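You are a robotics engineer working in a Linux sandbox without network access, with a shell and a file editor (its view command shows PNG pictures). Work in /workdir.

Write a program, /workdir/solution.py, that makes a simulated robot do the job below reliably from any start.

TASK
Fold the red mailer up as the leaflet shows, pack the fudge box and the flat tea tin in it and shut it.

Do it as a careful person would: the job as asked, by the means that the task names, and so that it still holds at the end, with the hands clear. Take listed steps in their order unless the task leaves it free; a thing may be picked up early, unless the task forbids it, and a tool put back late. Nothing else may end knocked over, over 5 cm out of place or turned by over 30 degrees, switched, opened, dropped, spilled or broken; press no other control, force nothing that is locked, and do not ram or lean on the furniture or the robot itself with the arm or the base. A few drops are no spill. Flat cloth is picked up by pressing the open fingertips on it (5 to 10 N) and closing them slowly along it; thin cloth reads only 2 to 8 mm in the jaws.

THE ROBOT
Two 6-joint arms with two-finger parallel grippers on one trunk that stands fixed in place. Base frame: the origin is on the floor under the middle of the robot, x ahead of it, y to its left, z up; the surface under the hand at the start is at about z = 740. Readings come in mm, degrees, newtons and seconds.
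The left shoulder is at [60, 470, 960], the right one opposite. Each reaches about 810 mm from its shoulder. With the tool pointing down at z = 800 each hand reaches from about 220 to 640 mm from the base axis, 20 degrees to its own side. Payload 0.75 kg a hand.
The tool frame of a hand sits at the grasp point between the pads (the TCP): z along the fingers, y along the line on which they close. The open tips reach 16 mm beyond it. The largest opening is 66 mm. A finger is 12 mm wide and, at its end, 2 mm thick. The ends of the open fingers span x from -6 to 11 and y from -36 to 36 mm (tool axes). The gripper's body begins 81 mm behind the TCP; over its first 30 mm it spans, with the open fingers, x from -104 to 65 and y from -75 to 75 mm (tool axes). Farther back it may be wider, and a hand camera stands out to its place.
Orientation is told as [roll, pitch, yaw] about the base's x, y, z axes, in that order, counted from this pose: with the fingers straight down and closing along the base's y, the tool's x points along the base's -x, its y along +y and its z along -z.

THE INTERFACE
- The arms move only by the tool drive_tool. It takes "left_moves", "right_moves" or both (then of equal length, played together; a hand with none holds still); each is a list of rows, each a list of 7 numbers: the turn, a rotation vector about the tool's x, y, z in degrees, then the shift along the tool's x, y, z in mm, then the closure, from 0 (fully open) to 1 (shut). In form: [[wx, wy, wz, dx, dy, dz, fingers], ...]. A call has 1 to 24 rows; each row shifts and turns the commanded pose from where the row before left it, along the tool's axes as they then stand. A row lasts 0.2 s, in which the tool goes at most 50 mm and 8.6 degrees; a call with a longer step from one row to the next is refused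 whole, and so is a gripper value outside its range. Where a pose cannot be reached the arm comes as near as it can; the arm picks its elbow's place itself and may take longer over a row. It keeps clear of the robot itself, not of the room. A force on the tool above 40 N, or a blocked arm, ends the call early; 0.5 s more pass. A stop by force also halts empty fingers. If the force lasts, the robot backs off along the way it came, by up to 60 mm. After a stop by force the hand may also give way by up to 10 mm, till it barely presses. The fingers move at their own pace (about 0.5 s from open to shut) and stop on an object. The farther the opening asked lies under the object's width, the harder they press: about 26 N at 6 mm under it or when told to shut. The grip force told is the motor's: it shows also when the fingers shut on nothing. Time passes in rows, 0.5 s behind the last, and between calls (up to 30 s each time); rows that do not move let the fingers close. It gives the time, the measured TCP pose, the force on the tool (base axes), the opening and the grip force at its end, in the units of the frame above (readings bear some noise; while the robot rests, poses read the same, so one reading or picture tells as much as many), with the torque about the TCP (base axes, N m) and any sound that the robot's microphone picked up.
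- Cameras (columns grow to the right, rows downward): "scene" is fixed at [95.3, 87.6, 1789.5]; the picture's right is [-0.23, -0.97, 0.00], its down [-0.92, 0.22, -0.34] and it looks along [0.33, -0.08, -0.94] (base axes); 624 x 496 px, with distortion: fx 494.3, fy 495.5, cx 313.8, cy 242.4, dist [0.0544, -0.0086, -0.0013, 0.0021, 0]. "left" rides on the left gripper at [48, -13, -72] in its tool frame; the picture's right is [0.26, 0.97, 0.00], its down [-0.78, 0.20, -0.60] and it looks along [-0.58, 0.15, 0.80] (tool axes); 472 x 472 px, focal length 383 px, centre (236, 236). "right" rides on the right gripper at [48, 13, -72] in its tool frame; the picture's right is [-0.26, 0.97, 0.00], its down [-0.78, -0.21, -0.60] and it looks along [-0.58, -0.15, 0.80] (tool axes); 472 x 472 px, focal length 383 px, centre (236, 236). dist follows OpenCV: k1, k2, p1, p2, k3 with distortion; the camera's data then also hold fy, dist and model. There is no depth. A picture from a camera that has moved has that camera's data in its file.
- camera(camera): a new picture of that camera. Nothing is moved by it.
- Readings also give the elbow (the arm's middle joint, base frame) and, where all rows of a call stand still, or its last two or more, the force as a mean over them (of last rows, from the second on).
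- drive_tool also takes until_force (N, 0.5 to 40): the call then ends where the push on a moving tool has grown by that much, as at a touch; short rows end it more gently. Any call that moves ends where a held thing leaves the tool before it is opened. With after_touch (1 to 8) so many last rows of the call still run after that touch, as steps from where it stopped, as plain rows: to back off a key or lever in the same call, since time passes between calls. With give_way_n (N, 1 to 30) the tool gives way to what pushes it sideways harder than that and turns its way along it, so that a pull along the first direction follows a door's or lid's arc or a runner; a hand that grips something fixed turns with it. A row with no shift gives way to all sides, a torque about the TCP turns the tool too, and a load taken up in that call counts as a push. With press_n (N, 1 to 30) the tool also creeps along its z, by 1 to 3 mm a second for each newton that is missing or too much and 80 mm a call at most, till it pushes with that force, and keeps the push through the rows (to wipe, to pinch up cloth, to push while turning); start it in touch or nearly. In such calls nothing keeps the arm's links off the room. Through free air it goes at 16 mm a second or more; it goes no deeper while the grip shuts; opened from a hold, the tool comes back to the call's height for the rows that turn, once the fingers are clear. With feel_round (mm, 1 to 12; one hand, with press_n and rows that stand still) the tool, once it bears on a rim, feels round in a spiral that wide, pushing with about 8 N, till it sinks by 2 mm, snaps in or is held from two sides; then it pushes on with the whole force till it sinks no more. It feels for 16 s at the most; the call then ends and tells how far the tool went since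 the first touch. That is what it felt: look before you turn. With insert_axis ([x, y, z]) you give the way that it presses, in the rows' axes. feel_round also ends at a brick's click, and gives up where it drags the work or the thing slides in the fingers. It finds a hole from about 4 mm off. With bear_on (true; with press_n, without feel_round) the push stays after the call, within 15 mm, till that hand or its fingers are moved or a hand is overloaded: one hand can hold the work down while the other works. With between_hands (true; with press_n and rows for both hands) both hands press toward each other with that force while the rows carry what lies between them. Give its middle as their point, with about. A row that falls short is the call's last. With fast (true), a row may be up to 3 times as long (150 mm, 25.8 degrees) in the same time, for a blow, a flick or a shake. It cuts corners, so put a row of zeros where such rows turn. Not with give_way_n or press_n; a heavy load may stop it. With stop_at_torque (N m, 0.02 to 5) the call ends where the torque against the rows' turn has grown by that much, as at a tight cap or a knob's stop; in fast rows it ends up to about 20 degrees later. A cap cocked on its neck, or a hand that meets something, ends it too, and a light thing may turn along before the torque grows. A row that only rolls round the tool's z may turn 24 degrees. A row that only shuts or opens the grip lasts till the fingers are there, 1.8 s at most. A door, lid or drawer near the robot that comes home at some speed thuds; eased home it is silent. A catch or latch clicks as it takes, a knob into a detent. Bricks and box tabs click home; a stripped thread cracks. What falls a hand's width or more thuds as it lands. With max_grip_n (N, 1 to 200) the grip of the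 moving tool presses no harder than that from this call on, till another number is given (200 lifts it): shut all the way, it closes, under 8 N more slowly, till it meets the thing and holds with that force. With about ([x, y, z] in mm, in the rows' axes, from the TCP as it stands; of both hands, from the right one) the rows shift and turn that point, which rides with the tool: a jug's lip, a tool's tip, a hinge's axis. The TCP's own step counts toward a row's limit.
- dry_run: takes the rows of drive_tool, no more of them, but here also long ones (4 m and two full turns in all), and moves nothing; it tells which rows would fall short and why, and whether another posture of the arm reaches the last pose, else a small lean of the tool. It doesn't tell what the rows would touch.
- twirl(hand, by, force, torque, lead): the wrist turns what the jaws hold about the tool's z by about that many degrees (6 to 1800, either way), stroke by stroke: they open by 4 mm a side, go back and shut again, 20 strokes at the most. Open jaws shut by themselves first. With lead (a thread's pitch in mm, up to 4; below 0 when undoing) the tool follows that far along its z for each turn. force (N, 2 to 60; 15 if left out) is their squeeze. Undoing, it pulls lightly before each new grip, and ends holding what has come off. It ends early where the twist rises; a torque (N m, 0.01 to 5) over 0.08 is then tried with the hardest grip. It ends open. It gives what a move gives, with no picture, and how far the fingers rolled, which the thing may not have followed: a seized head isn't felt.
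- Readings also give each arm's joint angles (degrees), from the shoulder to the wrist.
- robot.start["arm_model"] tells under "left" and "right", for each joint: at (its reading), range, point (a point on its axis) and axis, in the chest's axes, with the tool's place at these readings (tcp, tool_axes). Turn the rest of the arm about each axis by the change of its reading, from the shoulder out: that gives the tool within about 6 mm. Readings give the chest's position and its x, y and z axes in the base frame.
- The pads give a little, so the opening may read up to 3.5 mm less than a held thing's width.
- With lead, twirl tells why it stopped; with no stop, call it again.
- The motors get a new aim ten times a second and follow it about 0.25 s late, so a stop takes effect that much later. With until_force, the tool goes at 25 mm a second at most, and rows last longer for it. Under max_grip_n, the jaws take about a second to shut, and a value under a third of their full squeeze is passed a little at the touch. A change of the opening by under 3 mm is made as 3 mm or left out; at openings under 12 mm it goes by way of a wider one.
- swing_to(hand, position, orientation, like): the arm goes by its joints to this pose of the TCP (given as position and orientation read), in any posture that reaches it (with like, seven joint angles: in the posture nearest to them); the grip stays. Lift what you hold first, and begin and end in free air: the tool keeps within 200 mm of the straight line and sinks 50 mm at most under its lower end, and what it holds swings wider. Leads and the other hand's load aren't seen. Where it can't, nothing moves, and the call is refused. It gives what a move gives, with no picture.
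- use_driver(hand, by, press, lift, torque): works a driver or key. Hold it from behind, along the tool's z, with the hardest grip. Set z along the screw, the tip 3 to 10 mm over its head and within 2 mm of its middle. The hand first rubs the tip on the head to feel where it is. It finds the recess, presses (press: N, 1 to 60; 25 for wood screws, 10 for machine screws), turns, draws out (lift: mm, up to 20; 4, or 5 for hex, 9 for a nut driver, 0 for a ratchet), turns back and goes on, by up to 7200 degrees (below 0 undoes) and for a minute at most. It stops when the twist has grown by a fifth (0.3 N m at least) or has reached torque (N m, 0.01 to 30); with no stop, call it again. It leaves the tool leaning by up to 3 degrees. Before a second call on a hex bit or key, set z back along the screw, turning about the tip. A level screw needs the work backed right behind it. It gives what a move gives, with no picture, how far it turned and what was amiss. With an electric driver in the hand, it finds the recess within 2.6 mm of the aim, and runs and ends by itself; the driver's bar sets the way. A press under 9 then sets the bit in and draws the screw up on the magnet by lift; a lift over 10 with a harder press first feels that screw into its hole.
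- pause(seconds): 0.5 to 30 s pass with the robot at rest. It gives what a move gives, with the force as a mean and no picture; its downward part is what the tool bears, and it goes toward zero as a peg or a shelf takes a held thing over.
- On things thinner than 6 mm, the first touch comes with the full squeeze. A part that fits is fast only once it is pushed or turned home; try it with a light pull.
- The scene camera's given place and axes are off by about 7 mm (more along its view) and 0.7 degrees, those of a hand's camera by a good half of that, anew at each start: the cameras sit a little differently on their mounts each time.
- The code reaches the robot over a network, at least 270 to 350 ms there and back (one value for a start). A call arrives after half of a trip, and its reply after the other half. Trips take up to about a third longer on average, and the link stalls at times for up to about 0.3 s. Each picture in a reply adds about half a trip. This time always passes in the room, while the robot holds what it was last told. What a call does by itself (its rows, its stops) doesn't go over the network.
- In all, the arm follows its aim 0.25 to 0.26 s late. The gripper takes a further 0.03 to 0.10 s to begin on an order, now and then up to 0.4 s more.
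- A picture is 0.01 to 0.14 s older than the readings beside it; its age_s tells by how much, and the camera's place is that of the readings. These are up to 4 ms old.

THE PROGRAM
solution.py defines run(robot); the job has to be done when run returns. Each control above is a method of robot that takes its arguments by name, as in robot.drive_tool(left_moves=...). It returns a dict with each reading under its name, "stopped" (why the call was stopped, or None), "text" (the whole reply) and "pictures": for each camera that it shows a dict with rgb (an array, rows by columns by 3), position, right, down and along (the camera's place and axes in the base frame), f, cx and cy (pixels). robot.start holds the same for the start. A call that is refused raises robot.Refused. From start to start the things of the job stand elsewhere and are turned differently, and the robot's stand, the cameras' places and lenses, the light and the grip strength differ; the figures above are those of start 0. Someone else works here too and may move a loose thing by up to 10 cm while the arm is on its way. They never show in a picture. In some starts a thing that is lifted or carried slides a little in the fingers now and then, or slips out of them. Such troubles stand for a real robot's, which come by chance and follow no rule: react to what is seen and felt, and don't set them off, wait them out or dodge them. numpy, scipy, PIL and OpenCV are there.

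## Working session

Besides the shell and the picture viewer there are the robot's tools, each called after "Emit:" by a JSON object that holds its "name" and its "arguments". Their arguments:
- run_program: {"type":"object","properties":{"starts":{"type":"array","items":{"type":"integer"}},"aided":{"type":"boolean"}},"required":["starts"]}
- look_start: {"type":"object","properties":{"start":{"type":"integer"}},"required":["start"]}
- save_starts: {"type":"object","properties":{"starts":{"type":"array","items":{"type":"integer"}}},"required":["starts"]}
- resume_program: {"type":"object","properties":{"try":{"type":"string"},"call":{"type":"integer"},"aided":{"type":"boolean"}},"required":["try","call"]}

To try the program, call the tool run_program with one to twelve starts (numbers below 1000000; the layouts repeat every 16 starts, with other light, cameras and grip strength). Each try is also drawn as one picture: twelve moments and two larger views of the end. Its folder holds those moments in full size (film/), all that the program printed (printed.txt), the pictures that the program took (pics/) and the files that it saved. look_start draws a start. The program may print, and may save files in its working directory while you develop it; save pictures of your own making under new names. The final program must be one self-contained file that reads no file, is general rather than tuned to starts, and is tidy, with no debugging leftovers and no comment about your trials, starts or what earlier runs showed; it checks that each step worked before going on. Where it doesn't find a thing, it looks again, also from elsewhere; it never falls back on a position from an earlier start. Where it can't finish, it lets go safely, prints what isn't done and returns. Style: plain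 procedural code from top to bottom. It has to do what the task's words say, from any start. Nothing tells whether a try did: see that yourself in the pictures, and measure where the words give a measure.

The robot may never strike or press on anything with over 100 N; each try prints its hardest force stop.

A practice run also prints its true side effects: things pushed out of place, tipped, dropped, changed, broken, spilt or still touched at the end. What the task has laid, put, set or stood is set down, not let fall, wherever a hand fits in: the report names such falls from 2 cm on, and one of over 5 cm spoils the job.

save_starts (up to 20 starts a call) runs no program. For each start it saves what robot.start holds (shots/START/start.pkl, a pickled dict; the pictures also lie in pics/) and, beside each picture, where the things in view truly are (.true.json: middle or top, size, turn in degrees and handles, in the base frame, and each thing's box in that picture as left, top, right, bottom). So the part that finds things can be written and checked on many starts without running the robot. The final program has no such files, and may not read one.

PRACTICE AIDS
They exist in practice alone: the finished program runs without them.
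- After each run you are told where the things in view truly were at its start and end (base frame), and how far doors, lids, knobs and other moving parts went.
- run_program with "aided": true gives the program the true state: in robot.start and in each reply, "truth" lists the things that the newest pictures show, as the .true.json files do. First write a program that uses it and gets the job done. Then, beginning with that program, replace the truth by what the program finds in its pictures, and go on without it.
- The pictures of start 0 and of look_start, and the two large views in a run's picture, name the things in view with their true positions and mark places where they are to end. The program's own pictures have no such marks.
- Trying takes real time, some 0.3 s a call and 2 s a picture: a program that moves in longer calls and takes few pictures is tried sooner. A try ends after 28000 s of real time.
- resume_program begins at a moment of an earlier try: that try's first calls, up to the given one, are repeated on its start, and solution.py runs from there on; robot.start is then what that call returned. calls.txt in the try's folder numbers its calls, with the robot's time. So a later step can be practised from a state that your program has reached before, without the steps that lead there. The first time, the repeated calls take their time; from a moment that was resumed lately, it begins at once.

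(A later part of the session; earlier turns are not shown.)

```bash
cd /workdir; cat src/20_blank.py src/30_model.py src/50_walls.py src/55_ears.py
```

```text
# ---------------------------------------------------------------- pictures

def camera_axes(picture):
    u, _, v = np.linalg.svd(np.column_stack([picture["right"], picture["down"], picture["along"]]))
    return u @ v


def look(robot, name):
    """A new picture, with the camera's place and axes as calibrated."""
    picture = dict(robot.camera(camera=name)["pictures"][name], name=name)
    if name == "scene":
        picture["place"], picture["axes"] = STATE.get("scene", (picture["position"], camera_axes(picture)))
    else:
        p, axes = true_pose(name)
        picture.update(place=p + axes @ STATE[name]["lens"], axes=axes @ STATE[name]["view"], joints=read_joints(name))
    return picture


def project(picture, points):
    d = (np.asarray(points, float) - picture["place"]) @ picture["axes"]
    depth = np.maximum(d[..., 2], 1.0)
    x, y = d[..., 0] / depth, d[..., 1] / depth
    if "dist" in picture:
        k1, k2, p1, p2, k3 = picture["dist"]
        r = x * x + y * y
        gain = 1 + r * (k1 + r * (k2 + r * k3))
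        x, y = x * gain + 2 * p1 * x * y + p2 * (r + 2 * x * x), y * gain + p1 * (r + 2 * y * y) + 2 * p2 * x * y
    return np.stack([picture["cx"] + picture["f"] * x, picture["cy"] + picture.get("fy", picture["f"]) * y], -1)


def sight_lines(picture, pixels):
    """Directions to pixels, in the camera's own axes."""
    if not len(pixels):
        return np.zeros((0, 3))
    matrix = np.array([[picture["f"], 0, picture["cx"]], [0, picture.get("fy", picture["f"]), picture["cy"]], [0, 0, 1]])
    xy = cv2.undistortPoints(np.array(pixels, float).reshape(-1, 1, 2), matrix, np.array(picture.get("dist", np.zeros(5))))
    return np.c_[xy[:, 0], np.ones(len(xy))]


def on_level(place, axes, lines, height):
    """Where lines of sight meet a level plane, and how far away that is."""
    w = lines @ axes.T
    reach = (height - place[2]) / np.minimum(w[:, 2], -0.05)
    return place + reach[:, None] * w, reach


def sample(image, pixels):
    return map_coordinates(image, [pixels[..., 1], pixels[..., 0]], order=1, mode="nearest")


def redness(rgb):
    """How red each pixel is, whatever the light, and how bright."""
    a = gaussian_filter(rgb.astype(np.float32), (0.7, 0.7, 0))
    return (a[..., 0] - a[..., 1]) / (a.sum(-1) + 30), a.mean(-1)


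def mask_edge(mask, shortest, step):
    """Pixels on the border of a mask, with their outward normals."""
    contours, _ = cv2.findContours(mask, cv2.RETR_LIST, cv2.CHAIN_APPROX_NONE)
    points = np.vstack([c[:, 0] for c in contours if len(c) > shortest] + [np.zeros((0, 2))])[::step]
    points = points[np.all((points > 6) & (points < np.array(mask.shape[::-1]) - 7), axis=1)]
    down, right = np.gradient(gaussian_filter(mask.astype(np.float32), 2))
    normals = -np.c_[sample(right, points), sample(down, points)]
    return points, normals / (np.linalg.norm(normals, axis=1)[:, None] + 1e-9)


def sharpen(image, points, normals):
    """Moves edge pixels to where the image falls most steeply along their normals."""
    t = np.arange(-3, 3.01, 0.25)
    fall = np.maximum(-np.diff(sample(image, points[:, None] + t[:, None] * normals[:, None]), axis=1), 0) ** 2
    return points + normals * ((fall * (t[1:] - 0.125)).sum(1) / (fall.sum(1) + 1e-9))[:, None]


def red_edge(picture, step=3):
    """Lines of sight to where red card borders on the table."""
    rgb = picture["rgb"]
    red, bright = redness(rgb)
    mask = cv2.morphologyEx((red > 0.2).astype(np.uint8), cv2.MORPH_OPEN, np.ones((3, 3)))
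    points, normals = mask_edge(mask, 25, step)
    outside = points + (4 if picture["name"] == "scene" else 8) * normals
    good = (sample(bright, outside) > 0.75 * sample(bright, points - 4 * normals)) & (sample(red, outside) < 0.17)
    excess = gaussian_filter(rgb[..., 0].astype(np.float32) - rgb[..., 1], 0.7)
    return sight_lines(picture, sharpen(excess, points[good], normals[good]))


# ---------------------------------------------------------------- the flat blank
# The mailer's own frame has its origin under the middle of the base, x along
# the base's long side and y towards the lid.

CARD = 3.0
HALF_OUTLINE = np.array(
    [(10 * sin(a), -109.8 + 10 * cos(a)) for a in range(0, 91, 18)]
    + [(85, -109.8), (85, -107.5), (108, -105.9), (131.8, -91.8), (131.8, -56), (129, -54.5), (86, -54.5), (86, -53),
       (146.5, -53), (146.5, -48.5), (153, -48.5), (208.7, -45.6), (208.7, 45.6), (153, 48.5), (146.5, 48.5),
       (146.5, 53), (86, 53), (86, 54.5), (129, 54.5), (131.8, 56), (131.8, 91.8), (108, 105.9), (85, 107.5),
       (85, 109.8), (77.3, 109.8), (77.3, 112), (90, 115.3), (100.8, 122.3), (112.6, 134.4), (125.6, 153.8),
       (125.6, 185.3), (77.3, 202.3), (77.3, 209), (72.2, 209)]
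    + [(51.2 + 21 * cos(a), 240 + 21 * sin(a)) for a in range(0, 91, 18)])
OUTLINE = np.vstack([HALF_OUTLINE, HALF_OUTLINE[::-1] * [-1, 1]])


def distance_map():
    """Signed distance from the blank's outline, in quarter millimetre cells."""
    inside = np.zeros((480 * 4, 560 * 4), np.uint8)
    slots = [np.array([(79, -11), (83.8, -11), (83.8, 11), (79, 11)]) * [s, 1] for s in (1, -1)]
    for polygon, value in ((OUTLINE, 1), (slots[0], 0), (slots[1], 0)):
        cv2.fillPoly(inside, [np.round((polygon + [280, 170]) * 64).astype(np.int32)], value, shift=4)
    return (cv2.distanceTransform(1 - inside, cv2.DIST_L2, 0) - cv2.distanceTransform(inside, cv2.DIST_L2, 0)) / 4


OUTLINE_DISTANCE = distance_map()


def to_room(points, box=None):
    x, y, yaw = STATE["box"] if box is None else box
    return np.asarray(points, float) @ rot_z(yaw).T + [x, y, TABLE]


def to_box(points, box=None):
    x, y, yaw = STATE["box"] if box is None else box
    return (np.asarray(points, float) - [x, y, TABLE]) @ rot_z(yaw)


def outline_misfit(box, place, axes, lines):
    """How far edge points lie off the flat blank's outline, in about pixels."""
    points, reach = on_level(place, axes, lines, TABLE + CARD)
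    return sample(OUTLINE_DISTANCE, (to_box(points, box)[:, :2] + [280, 170]) * 4) * 380 / reach


def table_view(picture, height, cell):
    """The picture laid onto a level plane, with the places of its cells; rows run along y, columns along x."""
    x, y = np.meshgrid(np.arange(-150, 950, cell), np.arange(-700, 700, cell))
    pixels = project(picture, np.stack([x, y, np.full(x.shape, height)], -1)).astype(np.float32)
    return cv2.remap(np.ascontiguousarray(picture["rgb"]), pixels[..., 0], pixels[..., 1], cv2.INTER_LINEAR), x, y


def find_blank(picture):
    """Place and turn of the flat blank in a scene picture, or None."""
    view, x, y = table_view(picture, TABLE + CARD, 4.0)
    red, _ = redness(view)
    wood = (view[..., 0].astype(float) > 1.25 * view[..., 2] + 8) & (red < 0.17)
    evidence = ((red > 0.2) * 1.0 - wood).astype(np.float32)
    best = (0.0, None)
    for yaw in range(-180, 180, 4):
        shape = np.zeros((141, 141), np.float32)
        cv2.fillPoly(shape, [np.round((OUTLINE @ rot_z(yaw)[:2, :2].T / 4 + 70) * 16).astype(np.int32)], 1, shift=4)
        _, score, _, (column, row) = cv2.minMaxLoc(cv2.matchTemplate(evidence, shape, cv2.TM_CCORR))
        if score / shape.sum() > best[0]:
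            best = score / shape.sum(), np.array([x[0, column + 70], y[row + 70, 0], yaw], float)
    if best[0] < 0.45:
        return None
    lines = red_edge(picture, 1)
    return fit(lambda box: outline_misfit(box, picture["place"], picture["axes"], lines), best[1], [20, 20, 10], [2, 0.4])


# ---------------------------------------------------------------- calibration

HAND_CORNERS = np.array([[3, 36, 16], [3, -36, 16], [0, 75, -81], [0, -75, -81], [-104, 25, -85], [-104, -25, -85],
                         [65, 0, -85]])


def finger_edge(pictures):
    """Pixels on the border of the hand's own open fingers, which stay put in all of its pictures."""
    image = gaussian_filter(np.percentile([p["rgb"][..., 0] for p in pictures], 80, axis=0).astype(np.float32), 0.7)
    mask = cv2.morphologyEx((image < 0.55 * np.median(image[60:300, 150:320])).astype(np.uint8), cv2.MORPH_OPEN,
                            np.ones((3, 3)))
    points, normals = mask_edge(mask, 300, 3)
    near_tips = points[:, 1] < 330
    return sharpen(-image, points[near_tips], normals[near_tips])


def finger_misfit(picture, lens, view, pixels):
    misfit = np.full(len(pixels), 1e3)
    for s in (1, -1):
        corners = np.array([[26, 55.5 * s, -44], [8.1, 34.1 * s, 16], [8.1, 33.1 * s, 16], [-2.1, 33.1 * s, 16],
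                            [-20, 38 * s, -44]])
        seen = project(dict(picture, place=lens, axes=view), corners)
        for a, b in zip(seen, seen[1:]):
            off = pixels - a - np.clip((pixels - a) @ (b - a) / ((b - a) @ (b - a)), 0, 1)[:, None] * (b - a)
            signed = np.linalg.norm(off, axis=1) * np.sign(s * (off @ [(b - a)[1], -(b - a)[0]]))
            misfit = np.where(np.abs(signed) < np.abs(misfit), signed, misfit)
    return misfit


def in_free_air(hand, line, floor):
    """Whether a hand stays above `floor`, off the robot's platform and short of the leaflet along a joint path."""
    for q in line:
        p, axes = forward(hand, q)
        corners = p + HAND_CORNERS @ axes.T
        if corners[:, 2].min() < floor or corners[:, 0].max() > 570 or np.any((corners[:, 0] < 215) & (corners[:, 2] < 870)):
            return False
    return True


def calibration_postures(hand, count):
    """Postures, as unlike each other as can be, from which a hand's camera sees much of the blank."""
    dice, postures = np.random.default_rng(0), []
    for _ in range(4000):
        target = to_room([dice.uniform(-90, 90), dice.uniform(-30, 130), 0])
        out, lean = unit((target - shoulder(hand)) * [1, 1, 0]), dice.uniform(0, 55)
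        axes = frame(rot_z(dice.uniform(-70, 70)) @ out * sin(lean) - cos(lean) * UP, rot_z(dice.uniform(-100, 100)) @ -out)
        gaze = axes @ STATE[hand]["view"] @ unit([0, -0.2, 1])
        q = inverse(hand, target - gaze * dice.uniform(250, 380) - axes @ STATE[hand]["lens"], axes)
        if gaze[2] < -0.78 and within_limits(q, 8) and q[4] > 15 and abs(q[3]) < 80 and q[2] > 40 and in_free_air(hand, [q], 820):
            postures.append(q)
    chosen, scale = postures[:1], np.array([10, 12, 15, 25, 15, 60])
    while len(chosen) < count:
        chosen.append(max(postures, key=lambda q: min(np.linalg.norm((q - c) / scale) for c in chosen)))
    order = [STATE[hand]["want"]]
    while chosen:
        chosen.sort(key=lambda q: -np.abs(q - order[-1]).max())
        q = chosen.pop()
        if in_free_air(hand, joint_line(hand, order[-1], q), 790):
            order.append(q)
    return order[1:]


def fit_calibration(scene, views, box):
    """Joint offsets, camera mounts and the blank's place that make all pictures agree; and the misfit left."""
    edges = {hand: [red_edge(p, 8) for p in views[hand]] for hand in SIDE}
    fingers = {hand: finger_edge(views[hand]) for hand in SIDE}
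    scene_lines = red_edge(scene, 2)
    scene_lines = scene_lines[np.abs(outline_misfit(box, scene["place"], scene["axes"], scene_lines)) < 3]
    spread = np.r_[np.tile([0.7, 0.4, 0.4, 3, 2, 3, 6, 6, 6, 0.4, 0.4, 0.4], 2), 7, 7, 12, 0.8, 0.8, 0.8, 50, 50, 10]

    def unpack(x):
        arms = {hand: dict(offset=v[:6], lens=STATE[hand]["lens"] + v[6:9], view=turn(v[9:]) @ STATE[hand]["view"])
                for hand, v in zip(SIDE, x[:24].reshape(2, 12))}
        return arms, (scene["place"] + x[24:27], turn(x[27:30]) @ scene["axes"]), box + x[30:]

    def misfits(x):
        arms, camera, blank = unpack(x)
        parts = [2 * outline_misfit(blank, *camera, scene_lines)]
        for hand, arm in arms.items():
            parts.append(finger_misfit(views[hand][0], arm["lens"], arm["view"], fingers[hand]))
            for picture, lines in zip(views[hand], edges[hand]):
                p, axes = forward(hand, picture["joints"] + arm["offset"])
                parts.append(outline_misfit(blank, p + axes @ arm["lens"], axes @ arm["view"], lines))
        return parts

    x = fit(lambda x: np.concatenate(misfits(x)), np.zeros(len(spread)), spread, [15, 6, 2, 0.7], 6)
    return unpack(x), [np.median(np.abs(part)) for part in misfits(x) if len(part) > 15]


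def locate_blank(robot):
    for _ in range(3):
        scene = look(robot, "scene")
        box = find_blank(scene)
        if box is not None:
            STATE["box"] = box
            return scene
    raise Failed("the flat mailer is not to be seen")


def calibrate(robot):
    """Uses the flat blank as a target to find where the joints and cameras truly are."""
    for _ in range(4):
        scene, views = locate_blank(robot), {hand: [] for hand in SIDE}
        box = STATE["box"]
        for hand in SIDE:
            for q in calibration_postures(hand, 7):
                swing_joints(robot, {hand: [q]}, gap=66.0)
                views[hand].append(look(robot, hand))
            swing_joints(robot, {hand: [PARKED]})
        locate_blank(robot)
        if np.abs(wrap(STATE["box"] - box)).max() < 1:
            (arms, camera, box), misfit = fit_calibration(scene, views, box)
            if np.percentile(misfit, 80) < 1.3:
                STATE.update(scene=camera, box=box)
                for hand in SIDE:
                    STATE[hand].update(arms[hand], want=STATE[hand]["want"] + arms[hand]["offset"])
                return
    raise Failed("the hands' pictures of the flat mailer do not agree with each other")


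# ---------------------------------------------------------------- the mailer's panels

END = {"left": -1, "right": 1}  # the end of the base, along its x, that each hand works on


def mirrored(half):
    return half + [(-x, y) for x, y in half[::-1]]


def panel_table():
    """For each panel: the panel that it hangs on, the way out from that, the crease's place and the outline."""
    ear = [(85, 54.5), (129, 54.5), (131.8, 56), (131.8, 91.8), (108, 105.9), (85, 107.5)]
    wing = [(77.3, 112), (90, 115.3), (100.8, 122.3), (112.6, 134.4), (125.6, 153.8), (125.6, 185.3), (77.3, 202.3)]
    tuck = [(72.2, 209)] + [(51.2 + 21 * cos(a), 240 + 21 * sin(a)) for a in (0, 30, 60, 90)]
    table = {"base": (None, (0, 0), 0, mirrored([(88, -51.5), (88, 51.5)])),
             "front": ("base", (0, -1), 51.5, mirrored([(85, -51.5), (85, -109.8), (10, -109.8), (6, -101.5)])),
             "back": ("base", (0, 1), 51.5, mirrored([(85, 51.5), (85, 110)])),
             "lid": ("back", (0, 1), 110, mirrored([(77.3, 110), (77.3, 209)])),
             "tuck": ("lid", (0, 1), 209, mirrored(tuck))}
    for side, s in END.items():
        for name, parent, outline in (
                ("front ear", "front", [(x, -y) for x, y in ear]), ("back ear", "back", ear), ("wing", "lid", wing),
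                ("outer", "base", [(88, -53), (146.5, -53), (146.5, 53), (88, 53)]),
                ("top", side + " outer", [(146.5, -48.5), (153, -48.5), (153, 48.5), (146.5, 48.5)]),
                ("inner", side + " top", [(153, -48.5), (208.7, -45.6), (208.7, 45.6), (153, 48.5)])):
            table[f"{side} {name}"] = parent, (s, 0), outline[0][0], [(s * x, y) for x, y in outline]
    return {name: (parent, np.array([*out, 0.0]), crease, np.array([(x, y, CARD / 2) for x, y in outline]))
            for name, (parent, out, crease, outline) in table.items()}


PANELS = panel_table()


def panel_poses(folds):
    """Axes and origin that take each panel from the flat blank to where the folds put it."""
    poses = {"base": (np.eye(3), np.zeros(3))}
    for name, (parent, out, crease, _) in list(PANELS.items())[1:]:
        angle, pivot = folds.get(name, 0.0), out * crease + UP * CARD / 2
        bend = rot_x(out[1] * angle) if out[1] else rot_y(-out[0] * angle)
        axes, origin = poses[parent]
        poses[name] = axes @ bend, origin + axes @ (pivot - bend @ pivot)
    return poses


# ---------------------------------------------------------------- front and back wall

# For wall angles of 0, 30, 60, 90, 120, 140 and 160: the ear's angle, and the fingers' slant within the ear's plane.
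WALL_ANGLES = [0, 30, 60, 90, 120, 140, 160]
EAR_GRIPS = {"front": ([45, 40, 25, 0, -12, -24, -34], [0, 15, 32, 45, 45, 42, 37], -1, [0, 0, 0, 90, 50, -50]),
             "back": ([45, 40, 25, 0, -20, -30, -35], [0, 15, 28, 30, 30, 28, 24], 1, [0, 0, 0, -110, -50, 150])}


def ear_grip(wall, angle, ear=None, gap=None, down=0.0):
    """The right hand on a wall's right ear, close to the ear's crease."""
    ears, slants, flip, _ = EAR_GRIPS[wall]
    slant, name = np.interp(angle, WALL_ANGLES, slants), f"right {wall} ear"
    folds = {wall: angle, name: np.interp(angle, WALL_ANGLES, ears) if ear is None else ear}
    (pivot, up, _), out = crease(wall, folds), crease(name, folds)[1]
    axes = tool(-out * cos(slant) - up * sin(slant), flip * (out * sin(slant) - up * cos(slant)))
    return spot(pivot + [85, 0, 0] + 42 * up + 9 * out, axes, gap=gap, push=-down * UP)


def raise_wall(robot, wall, top=157.0):
    name = f"right {wall} ear"
    hold_down(robot, "left", [25, -4], (22, -2, 180))
    say("hold", "left")
    prise_up(robot, "right", name, 46.8, 65 * PANELS[wall][1], [0, -1, 0], 95)
    seen(robot, **{name: 45})
    say("free", "right")
    grip = ear_grip(wall, 0, STATE["folds"][name], 24.0)
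    lift_off(robot, ["right"], 50)
    travel(robot, "right", shifted(grip, 50 * UP, 55), EAR_GRIPS[wall][3])
    move(robot, {"right": [shifted(grip, back=55)]}, step=12, rest=0)
    move(robot, {"right": [grip]}, step=6)
    say("around", "right")
    move(robot, {"right": [dict(grip, gap=0.0)]}, step=2, rest=3)
    say("grip", "right")
    move(robot, {"right": [ear_grip(wall, a, down=a / 12) for a in np.linspace(6, 60, 10)]}, step=5)
    STATE["folds"].update({wall: 60, name: 25})
    say("60", "right")
    move(robot, {"left": [shifted(here("left"), by) for by in ([0, 0, 0], [0, 0, 10], [-25, 0, 80], [-170, 0, 130])]}, step=20)
    for a0, a1 in ((60, 90), (90, 125), (125, top)):
        move(robot, {"right": [ear_grip(wall, a, down=5) for a in np.linspace(a0, a1, 6)[1:]]}, step=5)
        STATE["folds"].update({wall: a1, name: np.interp(a1, WALL_ANGLES, EAR_GRIPS[wall][0])})
        say(f"{a1}", "right")
    goal = ear_grip(wall, top, down=5)
    for _ in range(5):
        above = true_point("right")[2] - goal["point"][2]
        if above < 0.7:
            break
        goal["push"] = goal["push"] - min(above, 3) * UP
        move(robot, {"right": [goal]})
        say("press", "right")
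    move(robot, {"right": [ear_grip(wall, a, down=2) for a in np.linspace(top, 88, 9)[1:]]}, step=6)
    STATE["folds"].update({wall: 88, name: 0})
    say("back", "right")
    grip = ear_grip(wall, 88, gap=24.0)
    move(robot, {"right": [grip, shifted(grip, back=70)]}, step=8)
    say("free", "right")
    move(robot, {"right": [shifted(grip, [40, 0, 70], 70)]}, step=15)


# ---------------------------------------------------------------- ears

# Rows of an ear's angle and the tool's lean at it.
EAR_LEANS = {"front": [(-30, 50, -6, 35), (30, 50, -12, 35), (75, 50, -9, 46), (120, 49, -1, 62), (158, 49, 7, 77)],
             "back": [(-30, 48, 30, 146), (30, 46, 19, 128), (75, 46, 4, 110), (120, 47, -8, 93), (158, 48, -18, 77)]}


def lean_at(table, angle):
    columns = np.array(table, float).T
    return [np.interp(angle, columns[0], column) for column in columns[1:]]


def ear_push(hand, wall, angle, force=0.0):
    """The shut fingertips low on the outside of an ear, where they cannot bend its wall back."""
    name = f"{hand} {wall} ear"
    _, out, face = crease(name, {wall: 90, name: angle})
    axes = leaning(hand, *lean_at(EAR_LEANS[wall], angle))
    clear = CARD / 2 + np.abs(along_box(face) @ axes) @ [5, 1.5, 0]
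    point = own(hand, [85, 52.5 * PANELS[wall][1][1], np.interp(angle, [30, 158], [14, 9.5])]) + 36 * out - clear * face
    return spot(point, axes, gap=0.0, push=force * face)


def fold_ear(robot, hand, wall, top=158.0):
    """Pushes an ear round until it nearly lies along its wall, so that it springs back to about square."""
    name = f"{hand} {wall} ear"
    start = ear_push(hand, wall, -30)
    travel(robot, hand, shifted(start, 20 * UP, 70), [0, 0, 0, -90, -50, -40])
    move(robot, {hand: [start]}, step=10, rest=0)
    say("behind", hand)
    for a0, a1 in ((-30, 30), (30, 80), (80, 120), (120, top)):
        STATE["folds"][name] = a1
        move(robot, {hand: [ear_push(hand, wall, a, np.interp(a, [0, 90], [0, 3])) for a in np.linspace(a0, a1, 6)[1:]]}, step=7, rest=1)
        say(f"{wall} {a1}", hand)
    back = [ear_push(hand, wall, a) for a in np.linspace(top, 72, 8)[1:]]
    STATE["folds"][name] = 0.6 * (top - 12)
    move(robot, {hand: back + [shifted(back[-1], back=90)]}, step=12, swing=8, rest=0)
    say("out", hand)


def fold_ears(robot, hand):
    hold_down(robot, OTHER[hand], [30, -6], (16, -30, 90))
    say("hold", OTHER[hand])
    seen(robot)
    for wall in ("front", "back"):
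        fold_ear(robot, hand, wall)
    lift_off(robot, [OTHER[hand]], 90)
    go_aloft(robot, OTHER[hand])


def carried(goal, box):
    """A station as it would be with the mailer at another place and turn."""
    return dict(goal, point=to_room(to_box(goal["point"]), box), axes=rot_z(box[2] - STATE["box"][2]) @ goal["axes"])


def carry(robot, hand, goal):
    """Takes the mailer by its front wall and slides it to a new place and turn."""
    pivot, up, _ = crease("front", STATE["folds"])
    grip = spot(pivot + own(hand, [42, 0, 0]) + 36 * up, leaning(hand, 10, -20, 180), gap=36.0)
    travel(robot, hand, shifted(grip, 70 * UP))
    move(robot, {hand: [grip, dict(grip, gap=0.0)]}, step=7, rest=3)
    say("grip", hand)
    grip = carried(grip, goal)
    move(robot, {hand: [dict(grip, gap=0.0)]}, step=8, swing=3, rest=2)
    STATE["box"] = np.array(goal, float)
    move(robot, {hand: [grip, shifted(grip, 70 * UP)]}, step=8, rest=0)
    say("carried", hand)
```

```bash
cd /workdir; cat dev/harness.py dev/dry.py dev/e21.py dev/e17.py dev/e20.py dev/b.sh; cat dev/geo.py | head -120
```

```text
import pickle, os, traceback
np.set_printoptions(linewidth=220, suppress=True, precision=1)
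DEV = dict(n=0, truth=None, log=[], parts={})
SHORT = {'front wall':'F','back wall':'B','lid':'LID','tuck flap':'TUCK'}
for _s in ('left','right'):
    for _a,_b in (('front ear','fe'),('back ear','be'),('outer wall','out'),('wall top','top'),('inner wall','in'),('lid wing','wing')): SHORT[_s+' '+_a]=_s[0].upper()+_b
class Spy:
    def __init__(s, r): s.r=r; s.start=r.start; s.Refused=r.Refused; DEV['truth']=r.start.get('truth')
    def __getattr__(s, name):
        def call(**k):
            r=getattr(s.r,name)(**k); DEV['n']+=1
            if r.get('truth') is not None: DEV['truth']=r['truth']
            if r.get('stopped'): print('   !!',DEV['n'],r['stopped'][:150])
            odd={a:b for a,b in r.items() if not a.startswith(('left','right','chest')) and a not in('stopped','text','clock','truth','pictures','taken')}
            odd.pop('stops so far',0); odd={a:b for a,b in odd.items() if not a.startswith('stopped')}
            if odd: print('   ##',DEV['n'],odd)
            return r
        return call
def angles():
    t=DEV['truth'] or []; o={SHORT[a['name'][11:]]:a['now'] for a in t if 'now' in a}
    for side,S in (('left','L'),('right','R')):
        w=[a for a in t if a['name'][11:]==side+' inner wall']
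        if w and S+'top' not in o and S+'out' in o and w[0].get('handles'):
            w=w[0]; d=np.array(w['handles'][0])-w['pivot']; out=np.cross(UP,w['axis']); tot=np.degrees(np.arctan2(d[2],d@out))%360
            o[S+'top']=wrap(tot-o[S+'out']-o[S+'in'])
    DEV['parts'].update(o)
    m=[(a['centre'],a['yaw'],a['tilt']) for a in t if a['name']=='red mailer']
    return ' '.join(f'{k}={v:.0f}' for k,v in sorted(o.items()) if abs(v)>=2)+(' box %.0f %.0f %.0f yaw %.0f tilt %.0f'%(*m[0][0],m[0][1],m[0][2]) if m else '')
def say(tag='',hands=(),at=TIP):
    s=''
    for h in ([hands] if isinstance(hands,str) else hands):
        p,ax=wanted_pose(h); s+=f' {h[0]}:{to_box(true_point(h,at))} e{(true_point(h,at)-p-ax@at)@rot_z(STATE["box"][2])} F{np.round(force_on(h)@rot_z(STATE["box"][2]))}'
    print(f'[{DEV["n"]}] {tag}{s} | {angles()}'); pickle.dump((STATE,DEV['n'],DEV['truth'],DEV['parts']),open(f'{DEV["n"]}.ck','wb'))
def snap(robot,cam,name):
    p=look(robot,cam); cv2.imwrite(f'{name}.png',p['rgb'][...,::-1]); pickle.dump((p,DEV['truth'],{k:v for k,v in STATE.items()}),open(name+'.pic','wb')); return p
def checkpoint(name):
    print('CHECKPOINT',name,'call',DEV['n'],'clock',STATE['reply'].get('clock')); pickle.dump((STATE,DEV['n'],DEV['truth'],DEV['parts']),open(name+'.ck','wb'))
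def restore(path):
    s,DEV['n'],DEV['truth'],*p=pickle.load(open('/workdir/runs/'+path+'.ck','rb')); STATE.update(s); DEV['parts'].update(*p)
def run(robot):
    try: main(Spy(robot))
    except Exception: print(traceback.format_exc()[-900:])
def bx(v): return rot_z(STATE['box'][2])@np.array(v,float)
def stn(p,ax,**k):
    if 'push' in k: k['push']=bx(k['push'])
    return station(to_room(p),ax,**k)
def goto(robot,h,p,ax,gap=0.0,at=TIP):
    swing_joints(robot,{h:[inverse(h,to_room(p)-ax@at,ax,STATE[h]['want'])]},gap=gap)
def hyst(robot,h):
    q0=STATE[h]['want'].copy(); out=[]
    for w in [1,.6,.2,-.2,-.5,-.8,-1.1,-1.4,-1.8,-1.2,-.6,0,.5,.8,1.1,1.4,1.8,-1,1,-1]:
        STATE[h]['way']=np.full(6,float(w)); send(robot,{h:[(*aim_for(h),1.0)]*2}); print(w,np.round((true_joints(h)-q0)/FRICTION,1))
    STATE[h]['way']=-np.ones(6)
PIV={'front wall':(0,-51.5),'back wall':(0,51.5),'left outer wall':(-88,0),'right outer wall':(88,0)}
def tbox():
    t=DEV['truth']; m=[a for a in t if a['name']=='red mailer']
    if not m: return None
    A=[(0,0)];B=[m[0]['centre'][:2]]
    for a in t:
        if a['name'][11:] in PIV: A.append(PIV[a['name'][11:]]); B.append(a['pivot'][:2])
    A=np.array(A,float);B=np.array(B,float)
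    return fit(lambda b:(A@rot_z(b[2])[:2,:2].T+b[:2]-B).ravel(),[*m[0]['centre'][:2],m[0]['yaw']],[5,5,.5],[1],3)
def track():
    b=tbox()
    if b is None: return
    if 'gauge' not in STATE: STATE['gauge']=STATE['box']-b
    STATE['box']=b+STATE['gauge']
LONG={'F':'front','B':'back','LID':'lid','TUCK':'tuck'}
for _s in ('left','right'):
    for _a,_b in (('front ear','fe'),('back ear','be'),('outer','out'),('top','top'),('inner','in'),('wing','wing')): LONG[_s[0].upper()+_b]=_s+' '+_a
def seen(robot,**k):
    """truth stands in for vision; k = expected (for dry runs)"""
    angles(); track(); STATE['folds'].update({LONG[a]:b for a,b in DEV['parts'].items()})

def tpos(h,at=TIP):
    b=tbox()
    return to_box(true_point(h,at),b+STATE['gauge']) if b is not None else None
def stepwise(robot,routes,tag='',**k):
    for i in range(max(map(len,routes.values()))):
        move(robot,{h:[r[i]] for h,r in routes.items()},rest=0,**k)
        s=''
        for h in SIDE:
            at=routes[h][i]['at'] if h in routes else TIP; p,ax=wanted_pose(h)
            s+=f' {h[0]}:{tpos(h,at)} e{(true_point(h,at)-p-ax@at)@rot_z(STATE["box"][2])} F{np.round(force_on(h)@rot_z(STATE["box"][2]))}'
        print(f'{tag}{i}{s} | {angles()}')
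"""python3 dev/dry.py exp.py : runs main() against an ideal robot and reports clearances"""
import sys
exec(open('/workdir/dev/geo.py').read()); exec(open('/workdir/dev/harness.py').read())
exec(open(sys.argv[1]).read())
_pc={}
def clouds():
    k=(tuple(sorted(STATE.get('folds',{}).items())),tuple(STATE['box']))
    if k not in _pc: _pc[k]=panel_cloud(STATE.get('folds',{}))
    return _pc[k]
WORST={}
def note(k,d):
    WORST[k]=min(WORST.get(k,1e9),d)
def row_check(qs,moving):
    cl={h:hand_cloud(h,q,g) for h,(q,g) in qs.items()}
    for h in moving:
        q,gap=qs[h]; p,ax=forward(h,q); A=np.vstack(list(cl[h].values()))
        for k,v in cl[h].items(): note(f'{h[0]}.{k[0] if k[0]=="f" else k}~table',v[:,2].min()-TABLE+(11 if k[0]=='f' else 0))
        note(f'{h[0]}~plat',np.maximum(A[:,0]-PLAT[0],A[:,2]-PLAT[1]).min()); note(f'{h[0]}~leaflet',(600+0.2*(A[:,2]-TABLE)-A[:,0]).min())
        note(f'{h[0]}~lim',min((q-LIMITS[:,0]).min(),(LIMITS[:,1]-q).min())+3); note(f'{h[0]}~sing',abs(q[4])-3); note(f'{h[0]}~reach',q[2]-25)
        for n,C in clouds().items():
            if C[:,2].max()<TABLE+4: continue
            L=(C-p)@ax
            for k,V in hand_parts(h,gap).items():
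                E=surf(V)[1]; note(f'{h[0]}.{k[0] if k[0]=="f" else k}~{n}',(L@E[:,:3].T+E[:,3]).max(1).min()-1.5+(10 if k[0]=='f' else 0))
    if np.linalg.norm(forward('left',qs['left'][0])[0]-forward('right',qs['right'][0])[0])<400:
        note('hands',cKDTree(np.vstack(list(cl['left'].values()))).query(np.vstack(list(cl['right'].values())))[0].min()-10)
def sync():
    r=STATE['reply']=dict(STATE['reply'],stopped=None)
    for h in SIDE:
        q=STATE[h]['want']-STATE[h]['offset']; p,ax=forward(h,q)
        r[h+'_position']=p; r[h+'_orientation']=Rotation.from_matrix(ax@TOOL_DOWN).as_euler('xyz',degrees=True); r[h+'_joint angles']=np.insert(q,2,0); r[h+'_grip_width']=max(STATE[h]['gap'],2.)
def follow(robot,paths,rest=1,*a,**o):
    n=max(len(p) for p in paths.values()); DEV['n']+=n
    for i in range(n):
        for h,p in paths.items(): q,g,f=p[min(i,len(p)-1)]; STATE[h].update(want=q,gap=g,push=f)
        if i%2==0 or i==n-1: row_check({h:(STATE[h]['want'],STATE[h]['gap']) for h in SIDE},paths)
    sync(); return True
def swing_to(robot,hand,q):
    follow(robot,{hand:[(x,STATE[hand]['gap'],np.zeros(3)) for x in joint_line(hand,STATE[hand]['want'],q)]}); WORST.pop(hand[0]+'~sing',0)
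def say(tag='',hands=(),at=None):
    print(f'{tag:12s}',' '.join(f'{k}:{d-(10 if ".f~" in k else 0):.0f}' for k,d in WORST.items() if d<8),*[STATE[h]['want'].round() for h in ([hands] if isinstance(hands,str) else hands)] if '-q' in sys.argv else []); WORST.clear()
def nop(*a,**k): return True
track0=track; track=snap=checkpoint=look=settle=nop
def seen(robot,**k):
    if not DEV.get('once'): DEV['once']=1; STATE['folds'].update({LONG[a]:b for a,b in DEV['parts'].items()}); track0()
    STATE['folds'].update({a.replace('_',' '):b for a,b in k.items()})
class Fake:
    def __getattr__(s,n): return lambda **k: STATE['reply']
main(Fake()); say('end')
def main(robot):
    restore('031_start13/239'); seen(robot)
    pinch_side(robot,'left'); press_top(robot,'left'); say('rolled','left')
    lift_off(robot,['left'],60); go_aloft(robot,'left'); let_go(robot,'right'); go_aloft(robot,'right')
    look(robot,'scene'); seen(robot); say('done')
def main(robot):
    restore('024_start13/151'); seen(robot)
    go_aloft(robot,'left')
    lift_side(robot,'right'); look(robot,'scene'); seen(robot); say('done')
    grip_back_ear(robot,'left'); say('ear','left'); let_go(robot,'left'); say('free','left')
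    grip_front(robot,'left'); say('front','left')
    roll_in(robot,'right'); look(robot,'scene'); seen(robot); say('done')
def main(robot):
    restore('029_start13/212'); seen(robot); start_from_here('left')
    lift_off(robot,['right'],30); go_aloft(robot,'right')
    let_go(robot,'left'); say('free','left'); go_aloft(robot,'left'); look(robot,'scene'); seen(robot)
    grip_front(robot,'right'); say('front','right')
    lift_side(robot,'left')
    roll_in(robot,'left'); say('rolled','left')
    lift_off(robot,['left'],60); go_aloft(robot,'left'); let_go(robot,'right'); go_aloft(robot,'right')
    look(robot,'scene'); seen(robot); say('done')
#!/bin/bash
cd /workdir; cat src/*.py dev/harness.py "$@" > solution.py; python3 -m py_compile solution.py && echo built
"""offline geometry checks"""
import glob
exec(''.join(open(f).read() for f in sorted(glob.glob('/workdir/src/*.py'))))
np.set_printoptions(linewidth=220, suppress=True, precision=1)
from scipy.spatial import ConvexHull, cKDTree
def boxpts(x,y,z): return np.array([[a,b,c] for a in x for b in y for c in z],float)
def hand_parts(hand,gap):
    P={}
    for s in (1,-1):
        g=gap/2
        P['f+' if s>0 else 'f-']=np.array([[x,s*(g+y),z] for x,y,z in [(-2,0,16),(8,0,16),(-2,1.5,16),(8,1.5,16),(-24,4,-50),(30,4,-50),(-24,26,-50),(28,26,-50),(-24,4,-81),(20,4,-81),(-24,28,-81),(20,28,-81)]])
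    P['rail']=boxpts((-25,15),(-75,75),(-81,-111)); P['motor']=boxpts((-30,30),(-37,37),(-111,-200))
    P['d405']=boxpts((-104,-65),(-25,25),(-85,-140)); P['mount']=boxpts((-70,-25),(-15,15),(-120,-145))
    c=-13*SIDE[hand]; P['cam']=boxpts((38,65),(c-14,c+14),(-72,-105))
    return P
_cache={}
def surf(V,n=250):
    k=V.round(1).tobytes()
    if k not in _cache:
        H=ConvexHull(V); r=np.random.default_rng(0); T=V[H.simplices]
        a=np.linalg.norm(np.cross(T[:,1]-T[:,0],T[:,2]-T[:,0]),axis=1); i=r.choice(len(T),n,p=a/a.sum()); w=r.dirichlet([.5,.5,.5],n)
        _cache[k]=(np.vstack([V,(T[i]*w[:,:,None]).sum(1)]),H.equations)
    return _cache[k]
def hand_cloud(hand,q,gap):
    p,ax,pts,_=chain(hand,q); o={k:p+surf(V)[0]@ax.T for k,V in hand_parts(hand,gap).items()}
    t=np.linspace(0,1,12)[:,None]; line=pts[2]*(1-t)+pts[3]*t
    o['arm']=np.vstack([line+d*30 for d in np.vstack([np.eye(3),-np.eye(3)])]); return o
def panel_cloud(folds):
    o={}
    for n,(ax,org) in panel_poses(folds).items():
        V=PANELS[n][3]; lo,hi=V.min(0),V.max(0); g=np.array([[x,y,1.5] for x in np.arange(lo[0],hi[0],4) for y in np.arange(lo[1],hi[1],4)])
        g=g[[cv2.pointPolygonTest(V[:,:2].astype(np.float32),(float(a),float(b)),False)>=0 for a,b,_ in g]]
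        e=np.vstack([a+(b-a)*np.linspace(0,1,15)[:,None] for a,b in zip(V,np.roll(V,1,0))])
        o[n]=to_room(np.vstack([g,e])@ax.T+org)
    return o
def check(tag,poses,folds=None,near=3):
    """poses: hand -> (point in box frame, axes (room), at, gap)"""
    out=tag; cl={}
    for h,(pt,ax,at,gap) in poses.items():
        p=to_room(pt)-ax@np.array(at,float); q=inverse(h,p,ax,STATE.get(h,{}).get('want',np.array([40,20,90,0,60,0])))
        if q is None: out+=f' {h} UNREACH'; continue
        STATE.setdefault(h,{})['want']=q; cl[h]=hand_cloud(h,q,gap)
        low=min((v[:,2].min()-TABLE,k) for k,v in cl[h].items() if k[0]!='f')
        A=np.vstack(list(cl[h].values())); plat=np.maximum(A[:,0]-PLAT[0],A[:,2]-PLAT[1]).min()
        out+=f' | {h[0]} q{q.round(0)}{"" if within_limits(q) else " LIMIT"} low {low[0]:.0f}({low[1]}) plat {plat:.0f} xmax {A[:,0].max():.0f}'
        if folds is not None:
            for n,C in panel_cloud(folds).items():
                L=(C-p)@ax
                for k,V in hand_parts(h,gap).items():
                    E=surf(V)[1]; d=(L@E[:,:3].T+E[:,3]).max(1).min()-1.5
                    if d<(near if k[0]!='f' else -1.5): out+=f' [{k}~{n} {d:.0f}]'
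    if len(cl)==2:
        d=min((cKDTree(a).query(b)[0].min(),ka,kb) for ka,a in cl['left'].items() for kb,b in cl['right'].items()); out+=f' || hands {d[0]:.0f} {d[1]}/{d[2]}'
    print(out)
PLAT=(190,833)
def bx(v): return rot_z(STATE['box'][2])@np.array(v,float)
def tilted(tilt,toward,roll):
    """tool whose top leans by tilt toward box heading `toward`; x (small camera side) toward box heading roll"""
    f=-np.array([sin(tilt)*cos(toward),sin(tilt)*sin(toward),cos(tilt)]); k=np.cross([0,0,-1],f)
    R=turn(unit(k)*tilt) if tilt else np.eye(3)
    return f,R@[cos(roll),sin(roll),0]
def margins(hand,q,gap,clouds,tree=None,skip=()):
    p,ax=forward(hand,q); cl=hand_cloud(hand,q,gap); A=np.vstack(list(cl.values()))
    m={'table':min(v[:,2].min() for k,v in cl.items() if k[0]!='f')-TABLE-3,'plat':np.maximum(A[:,0]-PLAT[0],A[:,2]-PLAT[1]).min(),
       'leaf':(600+0.2*(A[:,2]-TABLE)-A[:,0]).min(),'lim':2*min((q-LIMITS[:,0]).min(),(LIMITS[:,1]-q).min()),'sing':2*(abs(q[4])-8),'reach':1.5*(q[2]-35)}
    if tree is not None: m['hands']=tree.query(A)[0].min()-5
    for n,C in clouds.items():
        L=(C-p)@ax
        for k,V in hand_parts(hand,gap).items():
            if k[0]=='f' and n in skip: continue
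            E=surf(V)[1]; d=(L@E[:,:3].T+E[:,3]).max(1).min()-1.5
            m[k+'~'+n]=d*2+8 if k[0]=='f' else d
    return m
def standing(folds_list):
    o={}
    for f in folds_list:
        for n,C in panel_cloud(f).items():
            if C[:,2].max()>TABLE+5: o[n]=np.vstack([o[n],C[::2]]) if n in o else C[::2]
    return o
def qof(hand,pt,ax,at,near=(0,0,0,0,60,0)): return inverse(hand,to_room(pt)-ax@np.array(at,float),ax,near)
def best(hand,pts,others,folds_list,tilts=range(10,51,10),towards=range(0,360,20),rolls=range(0,360,30),gap=0,skip=(),show=4,cap=25):
    tree=cKDTree(np.vstack([v for h,pt,ax,at,g in others for v in hand_cloud(h,qof(h,pt,ax,at),g).values()])) if others else None
    cl=standing(folds_list); R=[]
    for t in tilts:
        for w in towards:
            for r in rolls:
                f,x=tilted(t,w,r); ax=tool(f,x); worst=(1e9,'')
                for pt in pts:
                    q=qof(hand,pt,ax,TIP)
                    if q is None: worst=(-99,'');break
                    m=margins(hand,q,gap,cl,tree,skip); worst=min(worst,min((v,k) for k,v in m.items()))
                    if worst[0]<-10: break
                if worst[0]>-10: R.append((min(worst[0],cap)-t*0.1,worst,t,w,r,q))
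    R.sort(key=lambda a:-a[0])
    for a in R[:show]: print(f'  {a[1][0]:.0f} {a[1][1]} tilt {a[2]} toward {a[3]} roll {a[4]} q{a[5].round()}')
def dp(hand,ways,others,tilts,towards,rolls,cap=20,near=(0,0,0,0,60,0),w=0.03):
    """ways: list of dict(p, folds, skip, ok(f), gap, at)"""
    tree=cKDTree(np.vstack([v for h,pt,ax,at,g in others for v in hand_cloud(h,qof(h,pt,ax,at),g).values()])) if others else None
    L=[]
    for W in ways:
        cl=standing([W['folds']]); C=[]
        for t in tilts:
            for a in towards:
                if 'ok' in W and not W['ok'](np.array([sin(t)*cos(a),sin(t)*sin(a),cos(t)])): continue
                for r in rolls:
                    q=qof(hand,W['p'],leaning('right',t,a,r),W.get('at',TIP),near)
                    if q is None or not within_limits(q,6) or abs(q[4])<16 or q[4]*near[4]<0: continue
                    v,k=min((v,k) for k,v in margins(hand,q,W.get('gap',0),cl,tree,W.get('skip',())).items())
                    if v>-10: C.append((v,k,t,a,r,q))
        L.append(C)
    pen=lambda C: np.array([max(cap-c[0],0)**2/10 for c in C]); cost=pen(L[0]); back=[]
    for A,B in zip(L,L[1:]):
        qa=np.array([c[5] for c in A]); qb=np.array([c[5] for c in B]); D=cost[:,None]+w*((qa[:,None,3:]-qb[None,:,3:])**2).sum(2)/30
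        back.append(D.argmin(0)); cost=D.min(0)+pen(B)
    i=[cost.argmin()]
    for b in back[::-1]: i.append(b[i[-1]])
    for W,C,j in zip(ways,L,i[::-1]): c=C[j]; print(f'  {W.get("tag")}: {c[0]:.0f} {c[1]} lean {c[2:5]} q{c[5].round()}')
```

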